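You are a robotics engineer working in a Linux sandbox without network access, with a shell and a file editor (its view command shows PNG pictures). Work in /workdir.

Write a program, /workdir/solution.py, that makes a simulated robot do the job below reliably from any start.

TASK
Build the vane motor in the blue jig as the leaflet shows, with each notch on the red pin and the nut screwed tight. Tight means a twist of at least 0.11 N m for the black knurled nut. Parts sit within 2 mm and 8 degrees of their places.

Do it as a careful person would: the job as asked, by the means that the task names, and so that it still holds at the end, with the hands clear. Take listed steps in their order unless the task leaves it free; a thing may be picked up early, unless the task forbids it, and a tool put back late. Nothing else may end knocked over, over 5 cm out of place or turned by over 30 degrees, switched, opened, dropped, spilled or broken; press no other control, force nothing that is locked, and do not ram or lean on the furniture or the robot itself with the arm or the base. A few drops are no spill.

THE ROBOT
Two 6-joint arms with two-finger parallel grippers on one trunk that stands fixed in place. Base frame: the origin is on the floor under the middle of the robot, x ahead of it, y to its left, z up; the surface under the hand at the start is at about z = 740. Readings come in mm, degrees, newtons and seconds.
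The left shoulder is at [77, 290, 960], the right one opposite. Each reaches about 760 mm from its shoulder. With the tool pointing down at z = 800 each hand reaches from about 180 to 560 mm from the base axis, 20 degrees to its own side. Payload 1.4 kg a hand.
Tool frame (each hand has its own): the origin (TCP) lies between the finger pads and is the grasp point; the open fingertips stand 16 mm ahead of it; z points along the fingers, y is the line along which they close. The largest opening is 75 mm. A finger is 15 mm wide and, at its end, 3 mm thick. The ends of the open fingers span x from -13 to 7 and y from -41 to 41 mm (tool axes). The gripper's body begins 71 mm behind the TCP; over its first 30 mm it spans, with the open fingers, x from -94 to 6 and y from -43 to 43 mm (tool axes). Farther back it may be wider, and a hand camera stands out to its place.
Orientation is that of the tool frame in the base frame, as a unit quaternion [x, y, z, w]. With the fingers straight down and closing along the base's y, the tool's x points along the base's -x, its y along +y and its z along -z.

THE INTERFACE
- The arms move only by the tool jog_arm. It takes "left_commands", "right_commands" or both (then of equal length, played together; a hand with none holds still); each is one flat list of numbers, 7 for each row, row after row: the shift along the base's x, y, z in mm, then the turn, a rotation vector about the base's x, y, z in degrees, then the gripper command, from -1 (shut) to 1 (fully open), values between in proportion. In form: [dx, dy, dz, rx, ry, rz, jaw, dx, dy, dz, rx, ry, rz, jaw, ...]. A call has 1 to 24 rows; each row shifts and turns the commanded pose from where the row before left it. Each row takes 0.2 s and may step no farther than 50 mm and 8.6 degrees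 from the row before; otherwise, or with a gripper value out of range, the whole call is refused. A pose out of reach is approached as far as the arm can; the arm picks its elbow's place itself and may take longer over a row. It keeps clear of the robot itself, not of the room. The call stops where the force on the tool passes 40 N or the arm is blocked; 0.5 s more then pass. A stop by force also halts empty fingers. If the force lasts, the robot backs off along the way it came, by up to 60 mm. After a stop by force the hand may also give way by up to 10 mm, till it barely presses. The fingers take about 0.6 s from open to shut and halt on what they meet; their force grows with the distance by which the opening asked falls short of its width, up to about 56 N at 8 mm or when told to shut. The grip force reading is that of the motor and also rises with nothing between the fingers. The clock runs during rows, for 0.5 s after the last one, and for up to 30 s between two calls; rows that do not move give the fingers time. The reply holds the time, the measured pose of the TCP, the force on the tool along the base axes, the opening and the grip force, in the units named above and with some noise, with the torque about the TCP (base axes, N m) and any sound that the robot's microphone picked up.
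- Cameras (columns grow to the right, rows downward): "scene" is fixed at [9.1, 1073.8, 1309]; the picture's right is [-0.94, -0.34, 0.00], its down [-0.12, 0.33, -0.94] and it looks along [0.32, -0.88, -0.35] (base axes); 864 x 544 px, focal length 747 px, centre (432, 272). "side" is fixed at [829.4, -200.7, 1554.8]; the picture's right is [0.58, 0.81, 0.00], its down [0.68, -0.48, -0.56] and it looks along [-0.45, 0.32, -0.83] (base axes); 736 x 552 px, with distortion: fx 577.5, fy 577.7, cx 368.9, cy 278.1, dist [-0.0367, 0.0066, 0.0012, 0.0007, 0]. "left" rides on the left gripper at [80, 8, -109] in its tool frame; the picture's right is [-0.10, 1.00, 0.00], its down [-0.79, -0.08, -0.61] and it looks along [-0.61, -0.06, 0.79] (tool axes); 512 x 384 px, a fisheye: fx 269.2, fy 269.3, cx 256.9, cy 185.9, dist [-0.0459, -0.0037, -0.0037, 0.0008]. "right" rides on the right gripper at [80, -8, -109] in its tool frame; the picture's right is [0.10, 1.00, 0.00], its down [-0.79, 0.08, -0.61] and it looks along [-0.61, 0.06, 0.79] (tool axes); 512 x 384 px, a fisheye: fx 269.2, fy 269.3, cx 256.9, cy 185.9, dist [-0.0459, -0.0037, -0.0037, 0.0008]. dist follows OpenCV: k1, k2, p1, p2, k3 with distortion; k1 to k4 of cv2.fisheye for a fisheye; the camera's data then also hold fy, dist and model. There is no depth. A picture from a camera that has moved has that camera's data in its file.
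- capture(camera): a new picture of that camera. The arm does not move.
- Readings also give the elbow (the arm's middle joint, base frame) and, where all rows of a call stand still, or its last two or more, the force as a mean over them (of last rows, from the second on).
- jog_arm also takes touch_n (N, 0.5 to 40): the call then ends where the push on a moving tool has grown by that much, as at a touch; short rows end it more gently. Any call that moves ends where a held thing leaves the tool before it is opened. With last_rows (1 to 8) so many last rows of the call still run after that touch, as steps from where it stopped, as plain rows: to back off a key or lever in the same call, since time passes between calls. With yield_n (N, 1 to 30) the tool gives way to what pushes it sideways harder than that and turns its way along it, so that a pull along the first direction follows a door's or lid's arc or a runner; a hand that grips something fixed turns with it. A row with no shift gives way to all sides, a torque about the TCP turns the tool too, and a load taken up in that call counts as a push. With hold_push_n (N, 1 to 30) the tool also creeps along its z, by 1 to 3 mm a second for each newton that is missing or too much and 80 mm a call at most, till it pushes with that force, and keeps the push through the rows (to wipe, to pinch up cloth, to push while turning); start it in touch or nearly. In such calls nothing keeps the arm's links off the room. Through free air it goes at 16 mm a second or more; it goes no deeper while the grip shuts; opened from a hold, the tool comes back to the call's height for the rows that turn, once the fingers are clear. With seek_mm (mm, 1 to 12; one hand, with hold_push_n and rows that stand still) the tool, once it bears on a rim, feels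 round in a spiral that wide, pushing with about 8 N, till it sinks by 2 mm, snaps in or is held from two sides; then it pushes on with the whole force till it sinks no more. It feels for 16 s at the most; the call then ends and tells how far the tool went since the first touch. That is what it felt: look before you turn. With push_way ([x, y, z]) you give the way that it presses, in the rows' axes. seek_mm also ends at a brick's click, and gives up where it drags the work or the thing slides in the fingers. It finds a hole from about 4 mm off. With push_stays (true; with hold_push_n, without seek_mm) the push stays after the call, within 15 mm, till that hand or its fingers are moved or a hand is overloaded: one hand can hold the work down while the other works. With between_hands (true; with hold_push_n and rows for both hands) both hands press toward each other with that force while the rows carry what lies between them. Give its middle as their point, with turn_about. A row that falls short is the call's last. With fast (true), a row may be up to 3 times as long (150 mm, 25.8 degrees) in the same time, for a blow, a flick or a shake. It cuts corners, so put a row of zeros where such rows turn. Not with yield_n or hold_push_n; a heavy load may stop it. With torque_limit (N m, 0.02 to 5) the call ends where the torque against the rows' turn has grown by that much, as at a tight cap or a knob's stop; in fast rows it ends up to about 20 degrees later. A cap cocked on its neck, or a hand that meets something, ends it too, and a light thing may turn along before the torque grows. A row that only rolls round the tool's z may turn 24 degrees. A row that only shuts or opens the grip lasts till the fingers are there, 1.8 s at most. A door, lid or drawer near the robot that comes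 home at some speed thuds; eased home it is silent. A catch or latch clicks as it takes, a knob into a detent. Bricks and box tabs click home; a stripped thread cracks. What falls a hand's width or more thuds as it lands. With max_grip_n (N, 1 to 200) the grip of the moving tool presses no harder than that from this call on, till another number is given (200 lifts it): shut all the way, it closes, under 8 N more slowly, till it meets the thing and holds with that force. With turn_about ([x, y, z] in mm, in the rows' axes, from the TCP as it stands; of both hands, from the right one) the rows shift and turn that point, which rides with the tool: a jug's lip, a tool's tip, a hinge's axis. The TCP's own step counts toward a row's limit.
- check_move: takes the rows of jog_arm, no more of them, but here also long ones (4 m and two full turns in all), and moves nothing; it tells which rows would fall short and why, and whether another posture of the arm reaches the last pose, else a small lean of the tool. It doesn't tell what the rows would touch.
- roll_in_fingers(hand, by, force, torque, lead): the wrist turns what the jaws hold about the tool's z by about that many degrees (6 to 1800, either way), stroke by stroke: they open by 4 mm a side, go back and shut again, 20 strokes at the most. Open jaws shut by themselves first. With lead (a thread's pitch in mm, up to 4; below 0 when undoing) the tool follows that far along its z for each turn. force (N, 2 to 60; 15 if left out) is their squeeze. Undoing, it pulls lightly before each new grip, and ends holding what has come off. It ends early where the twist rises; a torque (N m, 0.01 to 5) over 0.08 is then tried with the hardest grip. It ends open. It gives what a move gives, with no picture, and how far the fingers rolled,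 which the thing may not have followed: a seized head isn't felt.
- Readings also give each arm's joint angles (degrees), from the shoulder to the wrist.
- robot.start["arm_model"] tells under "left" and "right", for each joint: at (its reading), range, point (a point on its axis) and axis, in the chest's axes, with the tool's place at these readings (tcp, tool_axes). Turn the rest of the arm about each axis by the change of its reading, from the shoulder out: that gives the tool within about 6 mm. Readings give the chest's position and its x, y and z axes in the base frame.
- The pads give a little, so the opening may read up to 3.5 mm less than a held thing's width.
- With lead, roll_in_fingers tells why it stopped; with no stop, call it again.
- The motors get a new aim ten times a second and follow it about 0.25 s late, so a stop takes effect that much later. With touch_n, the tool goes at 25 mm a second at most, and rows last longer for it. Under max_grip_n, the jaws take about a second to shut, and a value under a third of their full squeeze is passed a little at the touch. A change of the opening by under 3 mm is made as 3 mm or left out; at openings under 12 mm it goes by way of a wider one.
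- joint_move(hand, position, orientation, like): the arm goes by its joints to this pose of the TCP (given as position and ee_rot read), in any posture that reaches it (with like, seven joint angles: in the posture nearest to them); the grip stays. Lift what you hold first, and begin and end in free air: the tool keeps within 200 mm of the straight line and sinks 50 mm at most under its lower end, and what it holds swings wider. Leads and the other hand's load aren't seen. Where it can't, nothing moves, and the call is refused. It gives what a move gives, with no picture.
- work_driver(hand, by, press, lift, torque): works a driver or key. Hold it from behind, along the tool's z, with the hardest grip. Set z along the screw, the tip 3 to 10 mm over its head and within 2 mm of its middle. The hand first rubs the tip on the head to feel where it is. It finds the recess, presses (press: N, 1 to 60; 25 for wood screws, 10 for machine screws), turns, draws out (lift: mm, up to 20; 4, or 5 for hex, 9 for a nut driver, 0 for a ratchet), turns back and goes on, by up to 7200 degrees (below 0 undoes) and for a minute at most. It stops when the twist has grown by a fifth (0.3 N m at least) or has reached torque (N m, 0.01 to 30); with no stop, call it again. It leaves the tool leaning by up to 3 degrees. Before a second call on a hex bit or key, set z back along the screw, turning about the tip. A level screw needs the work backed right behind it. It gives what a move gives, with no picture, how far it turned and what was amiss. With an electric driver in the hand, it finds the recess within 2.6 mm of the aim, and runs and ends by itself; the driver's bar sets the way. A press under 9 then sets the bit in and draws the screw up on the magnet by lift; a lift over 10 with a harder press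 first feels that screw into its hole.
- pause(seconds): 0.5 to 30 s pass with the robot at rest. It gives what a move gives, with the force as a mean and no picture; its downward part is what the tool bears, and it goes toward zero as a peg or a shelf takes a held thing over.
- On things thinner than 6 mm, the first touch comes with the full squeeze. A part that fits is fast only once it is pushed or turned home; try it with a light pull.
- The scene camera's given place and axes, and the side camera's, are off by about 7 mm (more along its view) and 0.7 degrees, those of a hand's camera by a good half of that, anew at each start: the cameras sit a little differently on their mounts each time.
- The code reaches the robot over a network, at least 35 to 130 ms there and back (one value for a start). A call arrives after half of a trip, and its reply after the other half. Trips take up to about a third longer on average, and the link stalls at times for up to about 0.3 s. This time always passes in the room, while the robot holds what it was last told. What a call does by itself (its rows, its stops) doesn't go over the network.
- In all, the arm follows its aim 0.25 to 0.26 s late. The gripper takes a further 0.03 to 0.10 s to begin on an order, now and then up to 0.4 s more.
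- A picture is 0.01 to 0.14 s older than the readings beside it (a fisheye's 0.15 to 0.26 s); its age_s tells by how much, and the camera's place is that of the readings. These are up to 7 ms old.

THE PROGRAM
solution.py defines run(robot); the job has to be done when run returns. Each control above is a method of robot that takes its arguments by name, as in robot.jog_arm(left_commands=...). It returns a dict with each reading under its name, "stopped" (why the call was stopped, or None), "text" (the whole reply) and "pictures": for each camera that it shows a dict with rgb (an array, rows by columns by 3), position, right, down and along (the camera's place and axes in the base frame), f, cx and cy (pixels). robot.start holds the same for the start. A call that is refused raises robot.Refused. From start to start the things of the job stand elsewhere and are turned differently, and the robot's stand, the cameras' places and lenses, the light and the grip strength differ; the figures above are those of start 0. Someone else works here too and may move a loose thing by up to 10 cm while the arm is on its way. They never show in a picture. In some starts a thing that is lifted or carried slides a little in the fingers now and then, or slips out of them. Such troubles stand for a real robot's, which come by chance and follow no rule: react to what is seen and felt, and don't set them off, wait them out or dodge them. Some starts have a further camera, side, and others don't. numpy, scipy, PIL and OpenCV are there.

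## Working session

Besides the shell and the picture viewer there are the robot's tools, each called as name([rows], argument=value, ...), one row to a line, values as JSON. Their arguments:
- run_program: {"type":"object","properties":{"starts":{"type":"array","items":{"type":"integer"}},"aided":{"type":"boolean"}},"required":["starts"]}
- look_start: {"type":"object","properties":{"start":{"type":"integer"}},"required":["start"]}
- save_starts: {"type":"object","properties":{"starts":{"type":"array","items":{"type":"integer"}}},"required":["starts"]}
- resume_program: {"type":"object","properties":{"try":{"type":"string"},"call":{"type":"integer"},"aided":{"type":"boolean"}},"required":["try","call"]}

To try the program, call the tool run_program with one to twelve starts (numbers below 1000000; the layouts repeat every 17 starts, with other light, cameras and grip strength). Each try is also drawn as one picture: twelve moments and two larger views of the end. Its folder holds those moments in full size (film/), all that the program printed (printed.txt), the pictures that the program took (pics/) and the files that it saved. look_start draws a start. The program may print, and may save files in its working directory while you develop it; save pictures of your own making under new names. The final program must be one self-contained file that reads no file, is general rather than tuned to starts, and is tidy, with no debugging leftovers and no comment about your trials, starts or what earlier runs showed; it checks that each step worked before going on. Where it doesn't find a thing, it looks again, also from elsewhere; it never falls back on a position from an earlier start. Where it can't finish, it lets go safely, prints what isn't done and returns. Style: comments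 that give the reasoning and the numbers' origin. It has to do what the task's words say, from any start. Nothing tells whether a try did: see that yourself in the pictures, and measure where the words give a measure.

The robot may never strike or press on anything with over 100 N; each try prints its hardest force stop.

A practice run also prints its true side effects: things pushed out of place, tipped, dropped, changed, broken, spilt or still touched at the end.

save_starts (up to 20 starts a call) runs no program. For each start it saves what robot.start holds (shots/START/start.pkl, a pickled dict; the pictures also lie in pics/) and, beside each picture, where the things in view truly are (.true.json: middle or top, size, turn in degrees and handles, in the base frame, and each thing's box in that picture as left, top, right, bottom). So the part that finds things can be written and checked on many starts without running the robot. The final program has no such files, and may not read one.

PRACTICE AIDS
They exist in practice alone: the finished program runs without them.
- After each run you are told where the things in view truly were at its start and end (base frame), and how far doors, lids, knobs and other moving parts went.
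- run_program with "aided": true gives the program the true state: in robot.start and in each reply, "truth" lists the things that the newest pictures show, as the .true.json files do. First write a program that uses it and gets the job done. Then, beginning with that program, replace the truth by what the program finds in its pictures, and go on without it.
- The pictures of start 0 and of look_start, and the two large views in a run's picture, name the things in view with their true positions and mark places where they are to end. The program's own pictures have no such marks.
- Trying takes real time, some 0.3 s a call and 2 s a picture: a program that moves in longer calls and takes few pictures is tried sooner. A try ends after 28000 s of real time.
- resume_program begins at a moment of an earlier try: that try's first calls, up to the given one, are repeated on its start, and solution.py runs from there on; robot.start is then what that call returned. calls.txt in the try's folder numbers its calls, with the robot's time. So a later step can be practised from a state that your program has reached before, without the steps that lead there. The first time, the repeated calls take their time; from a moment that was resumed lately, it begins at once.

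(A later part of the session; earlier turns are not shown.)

```bash
cd /workdir && sed -n 1,270p src/g_job.py
```

```text
# ---------------------------------------------------------------- taking a thing and seating it

def report(twist):  # DEBUG
    return (twist * [1, 1, 1, 57.3, 57.3, 57.3]).round(1)  # DEBUG


SIGHT = rotation([0, -np.arctan2(80, 125), 0])  # tool axes, turned so that z runs from the camera to the fingertips


class Hole:
    """Where round the believed place the way in may lie, given the spots that were tried in vain."""

    SPOTS = np.stack(np.meshgrid(*[np.arange(-3, 3.1, 0.25)] * 2), -1).reshape(-1, 2)

    def __init__(self, play):
        self.play, self.chance = play, np.exp(-0.5 * (self.SPOTS ** 2).sum(1))

    def missed(self, spot):
        self.chance *= 1 - 0.6 * np.exp(-0.5 * (((self.SPOTS - spot) / self.play) ** 2).sum(1))

    def likeliest(self):
        return self.SPOTS[self.chance.argmax()]


class Hand:
    """One arm's dealings with one thing."""

    def __init__(self, bench, way):
        self.bench, self.way, self.arm, self.thing = bench, way, way.arm, way.thing
        self.shape, self.part = way.thing.shape, PARTS[way.thing.shape]
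        self.held = self.gripped = inverse(way.hold)  # the thing in the tool frame: now, and at the grip
        self.jig = bench.calibration.jig  # as this hand's newest picture shows it
        self.seat = way.seat
        self.place = inverse(self.jig) @ way.seat.frame

    def holding(self):
        """The pads give, so the opening reads up to 3.5 mm under the width."""
        return self.arm.jaw == -1 and max(1.5, self.part.width - 4.5) < self.arm.opening < self.part.width + 2

    def hover(self):
        """Looks down on the thing from the safe height."""
        self.bench.call(self.arm)
        self.arm.set_jaw(75)
        frame = self.thing.frame
        self.arm.travel(raised(frame @ self.way.hold, max(30, SAFE - frame[2, 3] - self.part.tips)))
        if not self.bench.check_round(self.thing, self.arm.look()):
            raise Lost(f'the {self.shape.name} is not where it was')

    def feel_bench(self):
        """Finds a small thing's distance: it lies where the line of sight meets the bench that the tips touch."""
        arm = self.arm
        if arm.touch_down(raised(self.thing.frame @ self.way.hold, -self.part.tips)):
            picture = arm.look()
            level = min(carry(picture.tool, picture.fingers.corners(side))[:, 2].min() for side in (1, -1))
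            sight = self.thing.frame[:3, 3] - picture.camera[:3, 3]
            guess = pose(sight * (level - self.thing.frame[2, 3]) / sight[2]) @ self.thing.frame
            fit = best_fit(self.shape, search(self.shape, guess, [picture], 4, 0.8) + [guess], picture,
                           spread([3, 3, 0.1], 0.3), blockers=self.bench.things(self.thing))
            print('   felt', fit.count, round(fit.support, 2), report(gap(self.thing.frame, fit.frame)), 'level', round(level, 1), arm.reply[arm.hand + '_ft_force'])  # DEBUG
            if fit.support > 0.5:
                self.bench.update(self.thing, fit.frame)

    def close_in(self):
        """Brings the open fingers round the thing, until they stand well for the grip.

        The fingers centre the thing between them, and the picture tells where it sits along
        them. But a thin part needs the right height, and a vane needs the right corner.
        """
        arm, part, goal = self.arm, self.part, self.thing.frame @ self.way.hold
        allowed = np.array([1.2, 2.5, 3.0] if self.shape is VANE else [2.0, 2.5, 1.2 if part.top - part.tips < 8 else 2.5])
        for attempt in range(7):
            miss = gap(goal, arm.tool())
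            along = miss[:3] @ upright(0, 0, 0, heading(arm.tool()))[:3, :3] + 1.5 * UP * (self.shape is VANE)
            print('   at', along.round(1), report(miss)[3:])  # DEBUG
            if (np.abs(along) < allowed * (1 + attempt / 5)).all():
                return
            if attempt > 0 and along[2] > 6:
                break
            if np.abs(along[:2]).max() < 4 and abs(along[2]) < allowed[2]:
                arm.peck(goal, TIPS.mean(0), 0, False)
            else:
                arm.drop_in(goal)
        self.thing.balked.append(heading(goal))
        raise Trouble(f'the fingers do not get round the {self.shape.name}')

    def take(self):
        arm, part, hold = self.arm, self.part, self.way.hold
        arm.set_jaw(part.wide)
        arm.travel(raised(self.thing.frame @ hold, part.top - part.tips + 6))
        if not self.bench.check(self.thing, arm.look(), 10):
            raise Lost(f'the {self.shape.name} is not where it was')
        if part.small and self.thing.frame[2, 3] < TABLE + 10:
            self.feel_bench()
            arm.drop_in(self.thing.frame @ hold)
        else:
            arm.line(self.thing.frame @ hold, 50)
        self.close_in()
        arm.grip(0)
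        arm.play(max_grip_n=200)
        print('   gripped', arm.opening, arm.reply[arm.hand + '_finger_force'])  # DEBUG
        picture = arm.look()
        if not self.holding():
            self.thing.balked.append(heading(picture.tool))
            raise Lost(f'the fingers shut without the {self.shape.name}')
        if self.thing.slot is not None:
            self.bench.check(self.thing, picture, 4)
        self.gripped = inverse(picture.tool) @ self.thing.frame
        self.gripped[1, 3] = 0
        self.see_held(picture, True)
        self.thing.slot, self.thing.balked, arm.load = None, [], part.weight

    def see_held(self, picture, anew=False):
        """Measures how the thing sits in the fingers. It can slide along the pads and swing between them.

        Each fit starts from the pose at the grip, so that small errors do not add up. The
        smaller the thing, the less the picture is believed along its line of sight.
        """
        if not self.holding():
            raise Lost(f'the {self.shape.name} is not in the fingers')
        doubt, axes = spread([1.2, 0.5, self.part.width / 100], [1, 1.5, 1.5]), picture.tool[:3, :3] @ SIGHT
        fit = Fit(self.shape, picture.tool @ self.gripped, [picture], doubt, axes)
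        if anew or fit.support < 0.75:
            shifts = [pose(SIGHT[:, 0] * x) for x in (-3, -1.5, 1.5, 3)]
            shifts += [pose((x, 0, z)) for x in (-4, 0, 4) for z in (0, 2.5)] * (not anew)
            guesses = [picture.tool @ shift @ self.gripped for shift in shifts] + [picture.tool @ self.held]
            other = best_fit(self.shape, guesses, picture, doubt, axes=axes)
            if other.support > fit.support + 0.07:
                fit, anew = other, True
        held = inverse(picture.tool) @ fit.frame
        print('   held', fit.count, round(fit.support, 2), report(gap(self.gripped, held)), 'total', report(gap(inverse(self.way.hold), held)), 'anew' * anew)  # DEBUG
        LOG.notes.append(('held', len(LOG.log), self.shape.name, inverse(picture.camera) @ fit.frame, inverse(picture.camera) @ picture.tool @ self.gripped))  # DEBUG
        self.held = held if self.shape is not VANE and fit.support > 0.5 else self.gripped
        if anew:
            self.gripped = self.held

    def see_jig(self, picture, span=0):
        """Fits the jig, so that the arm's remaining errors drop out of the place of the seat."""
        blockers = self.bench.stack(self.jig) + [Thing(self.shape, picture.tool @ self.held)] * self.holding()
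        guesses = [self.jig] + (search(JIG, self.jig, [picture], span, 1.5) if span else [])
        fit = best_fit(JIG, guesses, picture, spread(3, 0.7), blockers=blockers, reach=6)
        print('   jig', fit.count, round(fit.support, 2), report(gap(self.jig, fit.frame)), 'tilt', round(tilt_of(fit.frame), 2))  # DEBUG
        LOG.notes.append(('jig', len(LOG.log), 'jig', inverse(picture.camera) @ fit.frame))  # DEBUG
        if fit.support > 0.5:
            self.jig = fit.frame
        if self.shape is VANE:  # the rotor has some play in its socket
            rotor = self.bench.built[2]
            blockers = [thing for thing in blockers if thing.shape is not ROTOR]
            fit = Fit(ROTOR, self.jig @ rotor.frame, [picture], spread([0.7, 0.7, 0.3], [0.2, 0.2, 4]), blockers=blockers)
            print('   rotor', fit.count, round(fit.support, 2), report(gap(self.jig @ rotor.frame, fit.frame)))  # DEBUG
            if fit.support > 0.6:
                frame = inverse(self.jig) @ fit.frame
                frame = upright(*np.clip(frame[:2, 3], -0.8, 0.8), rotor.frame[2, 3], yaw_of(frame))
                self.place, rotor.frame = frame @ inverse(rotor.frame) @ self.place, frame

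    def see(self, span=0):
        picture = self.arm.look()
        self.see_held(picture)
        self.see_jig(picture, span)

    def target(self, rise, spot=(0, 0)):
        """The tool's pose that holds the thing this far over its seat."""
        return self.jig @ self.place @ pose((*spot, rise)) @ inverse(self.held)

    def miss(self):
        """How far the thing is from its seat, as a twist in the seat's axes."""
        return gap(np.eye(4), inverse(self.jig @ self.place) @ self.arm.tool() @ self.held)

    def approach(self):
        """Looks from well over the jig, and comes down to the gate; the aim is set right before anything is near."""
        arm, seat = self.arm, self.seat
        arm.travel(self.target(seat.clear + 16), self.part.tips)
        self.see(8)
        arm.follow([arm.reaching(self.target(rise)) for rise in sorted({seat.gate + 5, seat.clear + 5})[::-1]], 60)
        self.see()

    def press(self, ledge):
        """Follows the thing down for as long as it sinks, and returns the height at which it stops."""
        while max(0.5, self.seat.aim + 2.5) < (rise := self.miss()[2]) < ledge - 1:
            ledge = rise
            self.arm.line(self.target(max(rise - 14, self.seat.aim)), 40, False)
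            print('  lower', report(self.miss()), self.arm.reply[self.arm.hand + '_ft_force'])  # DEBUG
        return rise

    def insert(self):
        """Pecks at the gate until the thing goes in, and so on at every later ledge, until it is seated."""
        arm, seat = self.arm, self.seat
        self.approach()
        ledge, hole, blocked = seat.gate, Hole(seat.play), False
        for attempt in range(24):
            miss, spot = self.miss(), hole.likeliest()
            askew = np.hypot(*(miss[:2] - spot)) > 3.5 or np.degrees(np.hypot(*miss[3:5])) > (3 if self.shape is VANE else 1.5) + attempt / 8
            print('  over', round(ledge, 1), report(miss), spot, 'askew' * int(askew), 'high' * int(miss[2] > seat.gate + 11))  # DEBUG
            if miss[2] > seat.gate + 11:  # it has come down on the end of the thread
                self.approach()
                continue
            if askew:
                arm.drop_in(self.target(ledge + 4, spot))
            else:
                lift = blocked or miss[2] < ledge + 1.5
                arm.peck(self.target(ledge, spot), self.held[:3, 3], min(8, ledge - seat.aim), lift)
                print('  peck', report(self.miss()), arm.reply[arm.hand + '_ft_force'])  # DEBUG
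                if (rise := self.press(ledge)) < ledge - 2.5:
                    ledge, hole = rise, Hole(seat.play)
            blocked = not askew
            self.see()
            # The fingers may be what stops it: a thing that stays a little high, but right
            # over its seat, is let go in the end, and the look afterward decides.
            miss = self.miss()
            if miss[2] < seat.loose + 1.5 * (attempt > 5 and np.hypot(*miss[:2]) < 0.8):
                return
            if blocked:
                hole.missed(miss[:2])
        raise Trouble(f'the {self.shape.name} does not go in')

    def set_down(self, seat):
        """Stands the thing on the bench, going down until it no longer follows."""
        self.place = inverse(self.jig) @ seat.frame
        self.arm.travel(self.target(12), self.part.tips)
        self.arm.touch_down(self.target(0))
        self.let_go()

    def put_aside(self):
        """Stands the thing at the free place that this grip reaches best."""
        grips, obstacles = self.way.grips, self.bench.obstacles(self.thing)
        tables = [(grips.taking(stop, obstacles)[self.way.grip[0]], stop) for stop in self.bench.stops(self.thing)]
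        costs, stop = min(tables, key=lambda pair: pair[0].min())
        self.set_down(Seat(stop @ upright(0, 0, 0, (costs.argmin() - self.way.grip[1]) * grips.step)))

    def let_go(self):
        """Opens the fingers a little and draws them straight up, clear of the thing."""
        arm = self.arm
        self.thing.frame = arm.tool() @ self.held
        self.bench.update(self.thing, self.thing.frame)
        arm.load = 0
        arm.grip(self.part.ajar)
        arm.line(raised(arm.tool(), max(25, self.shape.high[2] - self.part.tips + 10)), 60)
        arm.grip(75)
        arm.play()

    def lies_home(self, picture):
        """Whether a picture shows the part in its seat. If it shows it higher up, that place is kept."""
        home, blockers = self.jig @ self.place, [Thing(JIG, self.jig), *self.bench.stack(self.jig)]
        if self.shape is VANE:  # its edges are lost in the slot's, but its red top is plain
            top = carry(home, [[x, y, 23.6] for x in range(-4, 5, 2) for y in (-1, 0, 1)])
            red = picture.red(top) & picture.in_view(top, blockers)
            print('  placed', red.sum(), round(red.mean(), 2), report(np.zeros(6)), [(t['centre'], t['yaw'], t['tilt']) for t in LOG.log[-1][2].get('truth', []) if 'vane' in t['name'] and t['centre'][2] > 770])  # DEBUG
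            LOG.notes.append(('placed', len(LOG.log), 'vane'))  # DEBUG
            return red.sum() >= 4
        fit = best_fit(self.shape, [raised(home, rise) for rise in (0, 2, 4, 7)], picture,
                       spread([0.7, 0.7, 1.5], [2, 2, 4]), blockers=blockers)
        print('  placed', fit.count, round(fit.support, 2), report(gap(home, fit.frame)), [(t['centre'], t['yaw'], t['tilt']) for t in LOG.log[-1][2].get('truth', []) if t['name'].split()[-1] in self.shape.name and t['centre'][2] > 760])  # DEBUG
        LOG.notes.append(('placed', len(LOG.log), self.shape.name, inverse(picture.camera) @ fit.frame))  # DEBUG
        if fit.support < 0.5:
            return False
        self.bench.update(self.thing, fit.frame)
        if self.shape is ROTOR:  # its square has some play in the socket
            self.place = self.place @ upright(0, 0, 0, yaw_of(inverse(home) @ fit.frame))
        return gap(home, fit.frame)[2] < 2

    def verify(self):
        """Looks whether the part lies home, if need be from more sides; if so it counts as built in."""
        for view in [None, *self.bench.views_of(self.arm, self.jig @ self.place, 3)]:
            if view is not None:
                self.arm.travel(view)
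            picture = self.arm.look()
            self.see_jig(picture, 0 if view is None else 8)
            if self.lies_home(picture):
                self.bench.loose.remove(self.thing)
                self.bench.built.append(Thing(self.shape, upright(*self.place[:3, 3], yaw_of(self.place))))
                return
```

```bash
cd /workdir && sed -n 271,490p src/g_job.py; cat build.py; cat dev/ed.py; cat dev/mk.sh
```

```text
        raise Trouble(f'the {self.shape.name} does not lie home')


class Spanner(Hand):
    """Screws the nut down in strokes, as far round as an arm can go without letting go."""

    TRAVEL, PITCH = 8, 1.25  # from where the nut catches down to the bearing, and of the thread
    OPENING = 50
    # The robot's stop goes by the torque beyond its own friction, so 0.16 N m pass the 0.11 asked.
    # At this squeeze the pads slip near 0.27 N m, which keeps a late stop from harming the thread.
    TORQUE, SQUEEZE = 0.16, 40

    def __init__(self, bench):
        grips, frame = Grips(bench.arms, NUT), raised(bench.calibration.jig @ bench.built.pop().frame, -self.TRAVEL)
        grip, sweep = grips.longest_turn(frame, (0, self.TRAVEL), self.OPENING, bench.obstacles())
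        super().__init__(bench, Way(0, Thing(NUT, frame), grips, grip, Seat(frame)))
        self.sweep, self.rise = min(sweep - YAW_STEP, 200), self.TRAVEL
        print('== spanner call', LOG.base + len(LOG.log), self.arm.hand, grips.kinds[grip[0]][1:], 'cost 0 sweep', self.sweep)  # DEBUG
        if self.sweep < 40:
            raise Trouble('no arm can turn the nut')

    def arc(self, end, rise):
        """Joint waypoints round the shaft, to this many degrees clockwise from the start of a stroke."""
        start = wrapped(-yaw_of(inverse(self.jig @ self.place) @ self.arm.tool() @ self.held) - 100) + 100
        return [self.arm.reaching(self.jig @ self.place @ upright(0, 0, rise, -angle) @ self.way.hold)
                for angle in np.linspace(start, end, int(abs(end - start) / 10) + 2)[1:]]

    def measure(self):
        """Finds how high the nut still stands, and brings the open fingers round it."""
        picture = self.arm.look()
        self.see_jig(picture, 6)
        seat = self.jig @ self.place
        fit = best_fit(NUT, [raised(seat, self.rise + change) for change in (0, -2, 2)], picture, spread([0.4, 0.4, 3], 0.3))
        if fit.support > 0.45:
            self.rise = np.clip(gap(seat, fit.frame)[2], 0, self.TRAVEL)
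        print('  nut', fit.count, round(fit.support, 2), round(gap(seat, fit.frame)[2], 1), 'hand', report(self.miss()), [(t['centre'][2], t['yaw']) for t in LOG.log[-1][2].get('truth', []) if 'nut' in t['name']])  # DEBUG
        for _ in range(3):
            if np.abs(self.miss()[:3] - UP * self.rise).max() > 2.5:
                self.arm.drop_in(self.target(self.rise))

    def stroke(self, degrees, speed):
        """Grips, turns, lets go and turns back; tells whether the nut resisted."""
        arm = self.arm
        arm.grip(0)
        arm.play(max_grip_n=self.SQUEEZE)
        held = self.holding()
        if held:
            self.rise = max(0, self.rise - degrees / 360 * self.PITCH)
            arm.follow(self.arc(degrees, self.rise - 1), speed, False, torque_limit=self.TORQUE)
        stopped = arm.reply['stopped']
        print('   stroke', degrees, report(self.miss()), arm.reply[arm.hand + '_ft_force'], arm.reply[arm.hand + '_ft_torque'][2], arm.opening, arm.reply[arm.hand + '_finger_force'], stopped and stopped[:90])  # DEBUG
        arm.grip(self.OPENING)
        arm.play()
        if stopped:
            arm.regain()
        if not held:
            raise Trouble('the fingers shut without the nut')
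        arm.follow(self.arc(0, self.rise))
        return bool(stopped) and 'torque' in stopped

    def tighten(self):
        """The nut is tight when it is seen down on the bearing and stops a slow stroke as well as a fast one."""
        self.bench.call(self.arm)
        self.arm.set_jaw(self.OPENING)
        self.arm.travel(self.target(self.rise + 10))
        self.see_jig(self.arm.look(), 8)
        self.arm.line(self.target(self.rise), 50)
        resisted = 0
        for _ in range(int(self.TRAVEL / self.PITCH * 360 / self.sweep) + 14):
            self.measure()
            if resisted > 1 and self.rise < 2:
                return
            if resisted > 3:
                raise Trouble(f'the nut jams {self.rise:.0f} mm over the bearing')
            resisted = resisted + 1 if self.stroke(*((30, 20) if resisted else (self.sweep, 160))) else 0
        raise Trouble('the nut does not get tight')


# ---------------------------------------------------------------- the job

def stacked(height, clear, gate, loose=1.5):
    """A seat on the jig's axis, from heights over the bench."""
    return Seat(upright(0, 0, height), clear - height, gate - height, loose)


# The leaflet's order. The posts end at 67, the rotor's body at 57.5, its shaft at 70.5, its thread
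# at 84. The fingers cannot follow the upper bearing into its pocket, nor a vane into its slot:
# those are let go once they are guided, and slide the rest of the way.
STEPS = [(BEARING, stacked(21, 67, 24, 1.6)), (LOWER_PLATE, stacked(24, 67, 67)), (ROTOR, stacked(8, 34, 34)),
         (CYLINDER, stacked(34, 84, 67)), *[(VANE, Seat(None, 23.3, 23.3, 19.5, 17, (1.0, 0.5)))] * 4,
         (UPPER_PLATE, stacked(58, 84, 70.5)), (BEARING, stacked(63, 84, 70.5, 5)), (NUT, stacked(79, 84, 84, 2.5))]


class Job:
    def __init__(self, robot):
        self.arms = [Arm(robot, hand) for hand in ('left', 'right')]
        self.bench = Bench(self.arms)
        self.hand, self.spanner, self.failures = None, None, 0

    def seats(self, shape, seat):
        """The places that are still open for this shape."""
        jig = self.bench.calibration.jig
        if shape is not VANE:
            return [seat.at(jig @ seat.frame)]
        slots = [self.bench.built[2].frame @ upright(0, 0, 26.2, yaw) @ pose((14.7, 0, 0)) for yaw in range(0, 360, 90)]
        return [seat.at(jig @ slot) for slot in slots if all(apart(slot, part.frame) > 7 for part in self.bench.built)]

    def plan(self, shape, seat):
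        """The next move: straight into the jig, or if that is too awkward, to a stop on the bench."""
        bench, grips, seats = self.bench, Grips(self.arms, shape), self.seats(shape, seat)
        things = [thing for thing in bench.loose if thing.shape is shape]
        things = [thing for thing in things if apart(thing.frame, bench.calibration.jig) < 45] or things
        taking = [grips.taking(thing.frame, bench.obstacles(thing), thing.balked) for thing in things]
        putting = [grips.putting(seat, bench.obstacles(things[0])) for seat in seats]
        ways = [[grips.best_way(thing, seat, take, put, grips.turns()) for seat, put in zip(seats, putting)]
                for thing, take in zip(things, taking)]
        # The vanes are paired with the slots so that none is left with a slot that it cannot reach.
        count = min(len(things), len(seats))
        pairings = [list(zip(some, others)) for some in itertools.combinations(range(len(things)), count)
                    for others in itertools.permutations(range(len(seats)), count)]
        pairs = min(pairings, key=lambda pairs: sum(min(ways[t][s].cost, 20) for t, s in pairs))
        t, s = min(pairs, key=lambda pair: ways[pair[0]][pair[1]].cost)
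        best, thing = ways[t][s], things[t]
        # A stop is a second move, which counts as much as a cost of 3.
        if best.cost > taking[t].min() + putting[s].min() + 3:
            for stop in bench.stops(thing):
                stopping = grips.taking(stop, bench.obstacles(thing))
                way = grips.by_way_of(thing, Seat(stop), taking[t], stopping, putting[s])
                way.cost += 3
                best = min(best, way, key=lambda way: way.cost)
        if best.cost == np.inf:
            raise Trouble(f'no arm can bring the {shape.name} to the jig')
        best.taking = taking[t][best.grip]
        return best

    def move(self, shape, seat):
        """Makes one move; the plan is made anew if the close look shows things otherwise."""
        for _ in range(3):
            way = self.plan(shape, seat)
            print('==', shape.name, 'call', LOG.base + len(LOG.log), way.arm.hand, way.grips.kinds[way.grip[0]][1:], 'cost', round(way.cost, 1), 'at', way.thing.frame[:2, 3].round(), 'to', way.seat.frame[:3, 3].round(), 'yaws', [round(heading(f @ way.hold)) for f in (way.thing.frame, way.seat.frame)])  # DEBUG
            self.hand = hand = Hand(self.bench, way)
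            hand.hover()
            costs = way.grips.taking(way.thing.frame, self.bench.obstacles(way.thing), way.thing.balked)
            if costs[way.grip] < way.taking + 0.8:
                break
        hand.take()
        if way.seat.gate == 0:
            return hand.set_down(way.seat)
        checkpoint(self)  # DEBUG
        hand.insert()
        hand.let_go()
        hand.verify()

    def tighten(self):
        self.hand = self.spanner
        self.hand.tighten()

    def free_hand(self):
        """Takes the working hand up, and stands what it still holds on the bench."""
        hand = self.hand
        if hand is self.spanner or not hand.holding():
            hand.arm.load = 0
            if hand.arm.jaw == -1:
                hand.arm.grip(hand.part.ajar)
            hand.arm.line(raised(hand.arm.tool(), 30), 60, False)
        else:
            hand.put_aside()

    def attempt(self, step, *arguments):
        """Tries one step and tells whether it worked. If not, things are put right for another try."""
        checkpoint(self)  # DEBUG
        self.hand = None
        try:
            step(*arguments)
            return True
        except Trouble as trouble:
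            self.failures += 1
            if self.hand is None or self.failures > 8:
                raise
            print('!!', trouble)
            self.free_hand()
            if isinstance(trouble, Lost) and self.hand is not self.spanner:
                self.bench.seek(self.hand.thing)
            return False

    def build(self):
        self.bench.survey()
        while len(self.bench.built) < len(STEPS):
            if self.spanner: break  # DEBUG
            self.attempt(self.move, *STEPS[len(self.bench.built)])
        if self.spanner: self.bench.built.append(Thing(NUT, raised(self.spanner.place, 8)))  # DEBUG
        self.spanner = Spanner(self.bench)
        while not self.attempt(self.tighten):
            pass
        self.hand = None

    def left_to_do(self):
        parts = [] if self.spanner else [shape.name for shape, _ in STEPS[len(self.bench.built):]]
        return ', '.join([f'fit the {name}' for name in parts] + ['tighten the nut'])

    def withdraw(self):
        """Stands down whatever is still held, and takes both hands away from the work."""
        if self.hand is not None:
            self.free_hand()
        for arm in self.arms:
            self.bench.park(arm)


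def run(robot):
    job = Job(robot) if not RESUME else resumed(robot)
    try:
        job.build()
    except Trouble as trouble:
        print(f'Not done: {job.left_to_do()}. Stopped because {trouble}.')
    try:
        job.withdraw()
    except Trouble as trouble:
        print(f'Not done: take the hands away. Stopped because {trouble}.')
"""build.py [final | RUN CALL] [extra=file]: joins src/*.py into solution.py"""
import sys,glob,base64,zlib,re
args=[a for a in sys.argv[1:] if '=' not in a]; extra=[a.split('=')[1] for a in sys.argv[1:] if a.startswith('extra=')]
s=''.join(open(f).read() for f in sorted(glob.glob('src/*.py')))
if args==['final']:
    s=''.join(l for l in s.splitlines(True) if not l.rstrip().endswith('# DEBUG')).replace(' if not RESUME else resumed(robot)','')
    s=re.sub(r'\n{4,}','\n\n\n',s)
else:
    s=s.replace('print(','_say(').replace("_say(f'Not done","_tell(f'Not done")
    s+='\nRESUME=%r\n'%((int(args[1]),base64.b64encode(zlib.compress(open(f'runs/{args[0]}/ck_{args[1]}.pkl','rb').read()))) if args else None,)
    s+="_F=[]\ndef _say(*a,**k):\n    if not _F: _F.append(open('trace.txt','w'))\n    print(*a,file=_F[0],flush=True,**k)\ndef _tell(*a): _say(*a); print(*a)\n"
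    s+=''.join(open(f).read().replace('print(','_say(') for f in extra)+open('dev/wrap.py').read()
open('solution.py','w').write(s); compile(s,'solution.py','exec')
def sub(path, old, new):
    path='/workdir/src/'+[f for f in __import__('os').listdir('/workdir/src') if f.startswith(path)][0]
    s=open(path).read()
    assert s.count(old)==1, (path, old[:70], s.count(old))
    open(path,'w').write(s.replace(old,new))
def between(path, first, last, new):
    """replaces from `first` up to (not including) `last`"""
    path='/workdir/src/'+[f for f in __import__('os').listdir('/workdir/src') if f.startswith(path)][0]
    s=open(path).read(); assert s.count(first)==1,(first,s.count(first)); a=s.index(first); b=s.index(last,a+1) if last else len(s)
    open(path,'w').write(s[:a]+new+s[b:])
#!/bin/bash
# mk.sh "args1" "args2" ...
export OMP_NUM_THREADS=1 OPENBLAS_NUM_THREADS=1
i=0; for a in "$@"; do i=$((i+1)); echo "timeout 560 python3 -u /workdir/dev/mock.py $a > /tmp/m$i.txt 2>&1"; done | xargs -P2 -I{} bash -c "{}"
i=0; for a in "$@"; do i=$((i+1)); echo "#### $a"; grep -A40 Traceback /tmp/m$i.txt | grep -v MOCK | tail -7; grep -E '^==|MOCK|Not done|^!!' /tmp/m$i.txt | cut -c1-${W:-60} | sed 's/ call 1//; s/ at \[.*//' ; done
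```

```bash
cd /workdir && cat dev/wrap.py; wc -l dev/mock.py dev/off.py; cat dev/off.py
```

```text
# ======== practice wrapper ========
import pickle as _pk, traceback as _tb, time as _time, io as _io
np.set_printoptions(suppress=True,linewidth=200)
class _Log:
    def __init__(s,robot): s.r=robot; s.start=robot.start; s.Refused=robot.Refused; s.log=[]; s.notes=[]; s.base=0; s.start0=robot.start
    def __getattr__(s,name):
        f=getattr(s.r,name)
        def g(**k):
            r=f(**k); s.log.append((name,k,r)); return r
        return g
def _named(): return {k:v for k,v in globals().items() if isinstance(v,Shape) or (isinstance(v,type) and v.__module__==Shape.__module__)}
class _P(_pk.Pickler):
    def persistent_id(s,o):
        if o is LOG: return 'LOG'
        if isinstance(o,(Shape,type)): return next((k for k,v in _named().items() if v is o),None)
    def reducer_override(s,o):
        import copyreg
        if type(o) in _named().values() and not isinstance(o,Shape): return (copyreg._reconstructor,(type(o),object,None),o.__dict__)
        return NotImplemented
class _U(_pk.Unpickler):
    def persistent_load(s,k): return globals()[k]
def checkpoint(job):
    with open('ck_%d.pkl'%(LOG.base+len(LOG.log)),'wb') as f: _P(f).dump((job,LOG.start0))
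def resumed(robot):
    import base64,zlib
    job,LOG.start0=_U(_io.BytesIO(zlib.decompress(base64.b64decode(RESUME[1])))).load(); LOG.base=RESUME[0]
    return job
_run=run
def run(robot):
    global LOG
    LOG=_Log(robot); t=_time.process_time()
    LOG.start0={k:({c:{a:b for a,b in p.items() if a!='rgb'} for c,p in v.items()} if k=='pictures' else v) for k,v in robot.start.items()}
    try: _run(LOG)
    except BaseException: _tb.print_exc()
    print('calls',len(LOG.log),'cpu %.0f'%(_time.process_time()-t))
    _pk.dump((LOG.start0,LOG.log,LOG.notes),open('log.pkl','wb'))
  133 dev/mock.py
   75 dev/off.py
  208 total
import pickle,time,sys,glob,re
for f in sorted(glob.glob('/workdir/src/*.py')): exec(compile(open(f).read(),f,'exec'))
np.set_printoptions(precision=2,suppress=True,linewidth=200)
def load(run):
    st,log,notes=pickle.load(open(f'/workdir/runs/{run}/log.pkl','rb'))
    class R: start=st
    arms=[Arm(R,h) for h in('left','right')]; pics=[]
    for i,(name,k,r) in enumerate(log):
        if name=='capture':
            A=arms[k['camera']=='right']; p=Picture(A,r['pictures'][A.hand]); p.call=i+1; pics.append(p)
        elif 'left_position' in r:
            for A in arms: A.note(r)
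    return st,log,notes,arms,pics
def draw(p,items,centre=None,half=90,scale=4,gamma=.7):
    if centre is None: x0,y0,x1,y1=0,0,512,280
    else:
        u=p.project(np.array(centre,float)[None])[0]; x0=int(np.clip(u[0]-half,0,512-2*half)); y0=int(np.clip(u[1]-half,0,384-2*half)); x1,y1=x0+2*half,y0+2*half
    im=cv2.resize(((p.rgb[y0:y1,x0:x1]/255)**gamma*255).astype(np.uint8),None,fx=scale,fy=scale,interpolation=cv2.INTER_CUBIC)
    for k,(sh,fr,*bl) in enumerate(items):
        P=usable_edges(sh,fr,p,bl[0] if bl else ())[0]
        for u in p.project(carry(fr,P))[::2]: cv2.circle(im,tuple(int(v) for v in np.round((u-[x0,y0]+.5)*scale-.5)),1,[(255,0,255),(0,255,0),(255,255,0)][k%3],-1)
    return im
def save(ims,cols,name='/workdir/pics/f.png'):
    ims=list(ims)
    while len(ims)%cols: ims.append(ims[0]*0)
    cv2.imwrite(name,np.vstack([np.hstack(ims[i:i+cols]) for i in range(0,len(ims),cols)])[...,::-1])
import io
def ck(run,n):
    n=max(c for c in (int(re.findall(r'ck_(\d+)',f)[0]) for f in glob.glob(f'/workdir/runs/{run}/ck_*')) if c<=n)
    class U(pickle.Unpickler):
        def persistent_load(s,k): return globals().get(k)
    return U(open(f'/workdir/runs/{run}/ck_{n}.pkl','rb')).load()[0]
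def pictures_of(run,job,first=0,last=10**6):
    st,log,notes=pickle.load(open(f'/workdir/runs/{run}/log.pkl','rb')); pics={}
    for i,(name,k,r) in enumerate(log):
        if name=='capture':
            if first<=i+1<=last: A=job.arms[k['camera']=='right']; pics[i+1]=Picture(A,r['pictures'][A.hand]); pics[i+1].truth=r.get('truth')
        elif 'left_position' in r and i<last:
            for A in job.arms: A.note(r)
    return log,notes,pics
def scatter(x,y,title,xr,yr,c=None,size=(400,330)):
    im=np.full((size[1],size[0],3),255,np.uint8); P=lambda a,b:(int((a-xr[0])/(xr[1]-xr[0])*size[0]),int((yr[1]-b)/(yr[1]-yr[0])*size[1]))
    for v in np.arange(np.ceil(xr[0]),xr[1]): cv2.line(im,P(v,yr[0]),P(v,yr[1]),(220,)*3 if v else (120,)*3)
    for v in np.arange(np.ceil(yr[0]*2)/2,yr[1],.5): cv2.line(im,P(xr[0],v),P(xr[1],v),(220,)*3 if v else (120,)*3)
    for i,(a,b) in enumerate(zip(x,y)):
        t=0.5 if c is None else float(np.clip(c[i],0,1)); cv2.circle(im,P(a,b),2,(int(255*t),int(160*(1-abs(2*t-1))),int(255*(1-t))),-1)
    cv2.putText(im,title,(4,14),0,.5,(0,0,0),1); cv2.rectangle(im,(0,0),(size[0]-1,size[1]-1),(0,0,0)); return im
SURVEYS={s:glob.glob(f'/workdir/runs/01[56]_start{102+s}')[0].split('/')[-1] for s in range(17)}
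def things_of(truths):
    T={}
    for tr in truths:
        for t in (tr or []): T[(t['name'],round(t['centre'][0]/6),round(t['centre'][1]/6))]=t
    out=[]
    for (n,*_),t in T.items():
        c=t['centre']
        sh={'ball bearing':BEARING,'black knurled nut':NUT,'bronze end plate':LOWER_PLATE if t.get('tilt',0)>90 else UPPER_PLATE,'dark motor cylinder':CYLINDER,'slotted rotor':ROTOR,'fibre vane':VANE,'nylon parts holder':HOLDER}.get(n)
        if sh and not any(o.shape is sh and np.hypot(*(o.frame[:2,3]-c[:2]))<5 for o in out): out.append(Thing(sh,upright(c[0],c[1],744 if sh is VANE else 740,t['yaw']+(-90 if sh is HOLDER else 180))))
    return out
def surveyed(s):
    run=SURVEYS[s]; st,log,notes=pickle.load(open(f'/workdir/runs/{run}/log.pkl','rb')); job=ck(run,len(log)); b=job.bench
    b.holder=b.loose[0]; P=np.concatenate([carry(t.frame,t.shape.points) for t in b.things()]); b.corners=np.array([P.min(0),P.max(0)])
    for t in b.loose:
        if not hasattr(t,'slot'): t.slot=None
        t.balked=[]
    b.edge=b.calibration.jig[1,3]+178; job.spanner=None; job.failures=0
    return job
def drawfit(p,shape,frame,box=(0,0,512,280),scale=3,blockers=(),gamma=.8):
    x0,y0,x1,y1=box
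    im=cv2.resize(((p.rgb[y0:y1,x0:x1]/255)**gamma*255).astype(np.uint8),None,fx=scale,fy=scale,interpolation=cv2.INTER_CUBIC)
    P,T,S=usable_edges(shape,frame,p,blockers); px,n,_=p.across(carry(frame,P),T@frame[:3,:3].T); off,st=p.nearest_edges(px,n,3)
    c=lambda u:tuple(int(v) for v in np.round((u-[x0,y0]+.5)*scale-.5))
    for u,nn,o,s in zip(px,n,off,st):
        if s>0: cv2.line(im,c(u),c(u+nn*o*3),(0,0,255),1)
        cv2.circle(im,c(u),1,(0,200,0) if s>0 and abs(o)<.8 else (255,0,255),-1)
    return im
```

```bash
cd /workdir && cat dev/mock.py; cat dev/sum.py; cat dev/t22.py; cat dev/t29.py
```

```text
"""python3 dev/mock.py LAYOUT [key=value...]: flow test on a rough stand-in. slip=shape:when  move=shape  from=file.pkl"""
exec(open('/workdir/dev/off.py').read())
import traceback,copy,os
opt=dict(a.split('=') for a in sys.argv[2:]); L=int(sys.argv[1]); rng=np.random.default_rng(int(opt.get('seed',0)))
COL={JIG:(40,90,200),BEARING:(200,200,200),LOWER_PLATE:(200,160,70),UPPER_PLATE:(200,160,70),CYLINDER:(50,50,55),ROTOR:(170,170,175),VANE:(90,30,20),NUT:(25,25,28),HOLDER:(235,235,230)}
def spans(p,o,d):
    with np.errstate(all='ignore'):
        a,b=(p.foot-o[2])/d[:,2],(p.top-o[2])/d[:,2]; T=[a,b]; q=o[:2]-p.at
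        if p.round:
            A=(d[:,:2]**2).sum(1);B=d[:,:2]@q;D=np.sqrt(B*B-A*(q@q-p.half**2)); lo,hi=[(-B-D)/A],[(-B+D)/A]
        else:
            u,v=(-p.half-q)/d[:,:2],(p.half-q)/d[:,:2]; lo,hi=list(np.minimum(u,v).T),list(np.maximum(u,v).T)
        t0=np.max([np.minimum(a,b)]+lo,0);t1=np.min([np.maximum(a,b)]+hi,0)
        return np.where(t0<t1,t0 if p.mode=='add' else t1,np.inf)
class Mock:
    class Refused(Exception): pass
    def __init__(s):
        st,log,_=pickle.load(open(f'/workdir/runs/{SURVEYS[L]}/log.pkl','rb')); s.start=dict(st); s.clock=0
        s.things=things_of([r.get('truth') for _,_,r in log]); j=ck(SURVEYS[L],len(log)).bench.calibration.jig
        H=[t for t in s.things if t.shape is HOLDER][0]; s.things=[t for t in s.things if t.shape is not VANE]+[Thing(VANE,H.frame@upright(x,0,4,90)) for x in VANE_SLOTS]
        s.jig=upright(round(j[0,3]+6,-1),round(j[1,3],-1),740,90); s.things.append(Thing(JIG,s.jig)); s.H=H; s.A={}; s.fired=set(); s.screw=0
        for h in('left','right'):
            a=s.A[h]=Kinematics(st,h); a.errors=ERROR_SIZES*rng.normal(size=21)*.4; a.q=a.zero.copy(); a.aimq=a.q.copy(); a.cmd=a.chain(a.q)[0]; a.open=75; a.held=None; a.grip=56
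            l=st['pictures'][h]; v,u=np.indices((300,512))+.0; x,y=(u-l['cx'])/l['f'],(v-l['cy'])/l['fy']; r=np.hypot(x,y)+1e-9; th=np.linspace(0,1.4,500)
            th=np.interp(r,th*np.polyval([*l['dist'][::-1],1],th*th),th); a.rays=np.dstack([np.sin(th)*x/r,np.sin(th)*y/r,np.cos(th)])
    def reply(s,**k):
        r=dict(stopped=None,text='',clock=s.clock,**k)
        for h,a in s.A.items():
            T=a.chain(a.q)[0]; r.update({h+'_position':list(T[:3,3].round(1)),h+'_ee_rot':list(Rotation.from_matrix(T[:3,:3]).as_quat()),h+'_joint angles':list(np.insert(np.degrees(a.q),2,0).round(1)),h+'_grip_width':a.open,h+'_finger_force':a.grip,h+'_ft_force':[0,0,0],h+'_mean force':[0,0,0],h+'_ft_torque':[0,0,0]})
        return r
    def floor(s,t,f):
        l=inverse(s.jig)@f; inj=[o for o in s.things if o is not t and o.shape is not JIG and apart(o.frame,s.jig)<25]; n=len(inj)
        if apart(f,s.jig)>45:
            h=inverse(s.H.frame)@f
            if HOLDER.covers(h[:3,3]): return (744 if t.shape is VANE and min(abs(h[0,3]-np.array(VANE_SLOTS)))<2 else 750.7),None
            return 740,None
        if t.shape is VANE:
            R=[o for o in inj if o.shape is ROTOR][0]; sl=min((R.frame@upright(0,0,26.2,y)@pose((14.7,0,0)) for y in range(0,360,90)),key=lambda x:apart(x,f))
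            return (774.2,sl) if apart(sl,f)<4 and abs(wrapped(yaw_of(sl)-yaw_of(f),180))<8 and (s.luck or t.frame[2,3]<797) else (797.5,None)
        seat=STEPS[n][1]; z=740+seat.frame[2,3]; per=PARTS[t.shape].period
        ok=np.hypot(*l[:2,3])<4.5 and (not per or abs(wrapped(yaw_of(l),per))<5) and (s.luck or t.frame[2,3]<z+seat.gate-.5)
        if t.shape is NUT: z=z-min(8,s.screw/360*1.25)
        return (z,s.jig) if ok else (740+seat.frame[2,3]+seat.gate,None)
    def drop(s,a,away=0):
        t=a.held[0]; a.held=None
        if away: t.frame=pose((*rng.normal(size=2)*away,0))@t.frame
        z,c=s.floor(t,t.frame); t.frame=upright(*(t.frame if c is None else c)[:2,3],z,yaw_of(t.frame)); t.c=c
    def row(s,a,row):
        if np.linalg.norm(row[:3])>50 or np.linalg.norm(row[3:6])>8.6 or abs(row[6])>1: raise s.Refused('row %s'%row)
        a.cmd=moved(a.cmd,np.r_[row[:3],np.radians(row[3:6])]); a.aimq,ok=a.solve(a.cmd,a.aimq); assert ok,'unreachable'
        q0=a.q; a.f=getattr(a,'f',a.q); aim=a.aimq-(PARTS[a.held[0].shape].weight if a.held else 0)*a.chain(a.q)[1][2]/STIFFNESS; want=np.clip(a.f,aim-TRAIL*.9,aim+TRAIL*.9); a.f=a.f+(want-a.f)*[1,1,1,.55,.55,.55]; a.q=a.f.copy()
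        w=(row[6]+1)*37.5; T=a.truly(a.q)
        if a.held and w>a.open: s.drop(a)
        if a.held:
            t,G=a.held; f=T@G; z,c=s.floor(t,f)
            if t.shape is NUT and c is not None and t.frame[2,3]<z+3:
                d=-wrapped(yaw_of(f)-yaw_of(t.frame))
                if s.screw+d>2304 and d>0: a.q[5]=q0[5]; s.tight=True
                else: s.screw=max(0,s.screw+d)
            if getattr(t,'c',None) is not None and t.frame[2,3]<s.floor(t,pose((6,6,0))@t.c)[0]-.5:
                a.q=a.joints_for(pose((*(t.c[:2,3]-f[:2,3]),0))@T)[0]; T=a.truly(a.q); f=T@G; z,c=s.floor(t,f)
            if f[2,3]<z<t.frame[2,3]+8:
                a.q[1]+=(z-f[2,3])/a.chain(a.q)[1][2,1]
                if c is None: a.f=a.q.copy()
                else: T=a.truly(a.q); a.q=a.joints_for(pose((*(c[:2,3]-(T@G)[:2,3]),0))@T)[0]
            t.frame=a.truly(a.q)@G; t.c=c
            key=t.shape.name.split()[-1]
            if opt.get('slip')==key and key not in s.fired and t.frame[2,3]>790: s.fired.add(key); s.drop(a,15); print('MOCK slipped',t.frame[:3,3]); a.open=0
        elif w<a.open:
            for t in s.things:
                G=inverse(T)@t.frame
                if t.shape in PARTS:
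                    p=PARTS[t.shape]; m=carry(G,[0,0,min(p.top,p.tips+2)])
                    if abs(m[0])<10 and abs(m[1])<a.open/2-p.width/2+2 and 0<m[2]<18.5 and w<p.width<a.open+2:
                        G[1,3]=0; a.held=t,G; w=p.width-1.3; t.c=None; break
            a.open=w
        else: a.open=w
        if not a.held and a.open<75:
            for t in s.things:
                if t.shape is not VANE and Fingers(a.open).clearance(carry(inverse(T)@t.frame,t.shape.points))<-2.5 and ('hit',id(t)) not in s.fired: s.fired.add(('hit',id(t))); print('MOCK hit',t.shape.name)
        if 'move' in opt and 'move' not in s.fired and s.calls>=35:
            t=[t for t in s.things if t.shape.name.split()[-1]==opt['move']][0]; s.fired.add('move')
            while True:
                f=pose((*rng.uniform(-70,70,2),0))@t.frame
                if not any(o.shape.covers(carry(inverse(o.frame)@f,t.shape.points),5).any() for o in s.things if o is not t): break
            t.frame=f@upright(0,0,0,40); print('MOCK moved',f[:3,3])
    calls=0
    def jog_arm(s,left_commands=None,right_commands=None,**k):
        s.calls+=1; s.luck=rng.random()<.6
        for h,c in(('left',left_commands),('right',right_commands)):
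            if c is not None:
                rows=np.reshape(c,(-1,7)); assert 1<=len(rows)<=24 and np.isfinite(rows).all(); s.A[h].grip=min(56,k.get('max_grip_n',s.A[h].grip))
                for r in [*rows]+[np.r_[np.zeros(6),rows[-1,6]]]*3: 
                    s.tight=False; s.row(s.A[h],r); s.clock+=.2
                    if s.tight and 'torque_limit' in k:
                        a=s.A[h]; a.f=a.q.copy(); a.cmd=a.chain(a.q)[0]; r=s.reply(); r['stopped']='the torque grew'; return r
        return s.reply()
    def joint_move(s,hand,position,orientation,like=None):
        s.calls+=1; a=s.A[hand]; a.cmd=pose(position,Rotation.from_quat(orientation).as_matrix()); return s.reply()
    def capture(s,camera):
        s.calls+=1; a=s.A[camera]; T=a.truly(a.q); C=T@a.eye(); D=a.rays@C[:3,:3].T; im=np.zeros((384,512,3),np.float32); im[:]=(95,125,105); Z=np.full((300,512),np.inf)
        for t in s.things:
            I=inverse(t.frame); o=carry(I,C[:3,3]); mid=carry(t.frame,(t.shape.low+t.shape.high)/2)-C[:3,3]; R=np.linalg.norm(t.shape.high-t.shape.low)/2
            sel=np.nonzero(D@mid>np.sqrt(max(0,mid@mid-R*R))); d=D[sel]@I[:3,:3].T
            if not len(d): continue
            best=np.full(len(d),np.inf)
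            for p in t.shape.prisms:
                if p.mode=='paint': continue
                tt=spans(p,o,d); k=np.flatnonzero((tt<best)&(tt>0)); k=k[t.shape.holds(o+d[k]*(tt[k,None]+.01))]; best[k]=tt[k]
            k=best<Z[sel]; P=o+d[k]*(best[k,None]+.01); c=np.tile(np.float32(COL[t.shape]),(len(P),1)); r=np.hypot(P[:,0],P[:,1])
            top=~t.shape.holds(P+[0,0,.03]); side=~t.shape.holds(P+[.03,0,0])|~t.shape.holds(P-[.03,0,0])
            if t.shape is BEARING: c[top&(r>8.4)&(r<11.8)]=(230,120,70)
            if t.shape is JIG: c[P[:,2]>23.9]=(190,190,190); c[(P[:,2]>23.9)&(P[:,0]>0)]=(210,30,30)
            c*=np.where(top,.78+.22*np.cos(P[:,2]*.9)**2,np.where(side,.5,.62))[:,None]; ix=sel[0][k],sel[1][k]; im[ix]=c; Z[ix]=best[k]
        P=Picture.__new__(Picture); P.lens=s.start['pictures'][camera]; im=im.astype(np.uint8)
        for side in(1,-1):
            co=P.through_lens(carry(inverse(a.eye()),Fingers(a.open).corners(side)))
            for k in range(0,len(co)-3,3): cv2.fillConvexPoly(im,cv2.convexHull(np.int32(co[k:k+6]*16)),(30,30,32),8,4)
        im=np.clip(cv2.GaussianBlur(im.astype(np.float32),(0,0),.7)+rng.normal(size=im.shape)*1.2,0,255).astype(np.uint8); s.last=im
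        return {'pictures':{camera:dict(P.lens,rgb=im)}}
class LOG: notes=[];log=[(0,0,{})];base=0
RESUME=None
def checkpoint(job): pass
def _sf(self,p):
    p.locate(); a=M.A[p.arm.hand]
    class F: frame=p.camera@inverse(a.eye()); information=np.diag(1/spread(.1,.1)**2)
    self.add(p,F,False)
Calibration.see_fingers=_sf
M=Mock(); M.log=LOG.log; t0=time.time()
try: run(M)
except BaseException: traceback.print_exc()
print('MOCK calls',M.calls,'clock',round(M.clock),'cpu',round(time.time()-t0),'screw',round(M.screw),[(t.shape.name,(inverse(M.jig)@t.frame)[:3,3].round().tolist()) for t in M.things if apart(t.frame,M.jig)<30])
cv2.imwrite('/workdir/pics/mock.png',M.last[...,::-1])
"""sum.py RUN...: one line per move; -s: one line per run"""
import sys,re,glob
short='-s' in sys.argv
for run in [r for a in sys.argv[1:] if a!='-s' for r in sorted(glob.glob('/workdir/runs/'+a+'*'))]:
    T=open(run+'/trace.txt').read(); n=int(run.split('start')[-1]); print('####',run.split('/')[-1],'L',n%17,end=' ' if short else '\n')
    for b in T.split('\n== ')[1:]:
        h=b.split('\n')[0]; m=re.match(r'(.*) call (\d+) (\w)\w+ \((-?\d+), (-?[\d.]{1,3})\d*\) cost (\S+)',h)
        pl=re.findall(r'placed (\d+) (\S+) \[([^\]]*)\]',b); bad=[l[:130] for l in b.split('\n') if l.startswith(('!!','Not done'))]
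        if short: print(''.join(w[0] for w in m[1].split())+str(b.count('  peck') or b.count('  stroke'))+'a'*b.count('askew')+'+'*(len(pl)-1),*['\n   @%s %s\n  '%(m[2],x) for x in bad],end=' ')
        else: print(m[1],m[2],m[3],m[4],m[5],'c',m[6],'at',b.count('   at '),'peck',b.count('  peck'),'ask',b.count('askew'),*(['pl',len(pl),pl[-1][1],re.sub(' +',' ',pl[-1][2])] if pl else []),*bad)
    print()
"""t22.py RUN name: truth of things with that name over time"""
import pickle,sys,numpy as np
st,log,notes=pickle.load(open(f'/workdir/runs/{sys.argv[1]}/log.pkl','rb')); seen=[]
for i,(n,k,r) in enumerate(log):
    for t in r.get('truth') or []:
        if sys.argv[2] in t['name']:
            v=(t['centre'],t['yaw'],t['tilt'])
            if v not in seen: seen.append(v); print(i+1,*v)
"""t29.py RUN CK call..: whole pictures with the believed things"""
exec(open('/workdir/dev/off.py').read())
run=sys.argv[1]; job=ck(run,int(sys.argv[2])); calls=[int(c) for c in sys.argv[3:]]; log,notes,pics=pictures_of(run,job,min(calls),max(calls)+6); ims=[]
for c in calls:
    c=min(k for k in pics if k>=c); p=pics[c]
    im=draw(p,[(t.shape,t.frame) for t in job.bench.things()],None,0,1.5 if 0 else 2)[::1,::1]; im=cv2.resize(im,None,fx=.75,fy=.75,interpolation=cv2.INTER_AREA); cv2.putText(im,str(c),(5,20),0,.7,(255,255,0),2); ims.append(im)
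    print(c,p.tool[:3,3],p.camera[:3,3])
save(ims,2)
```

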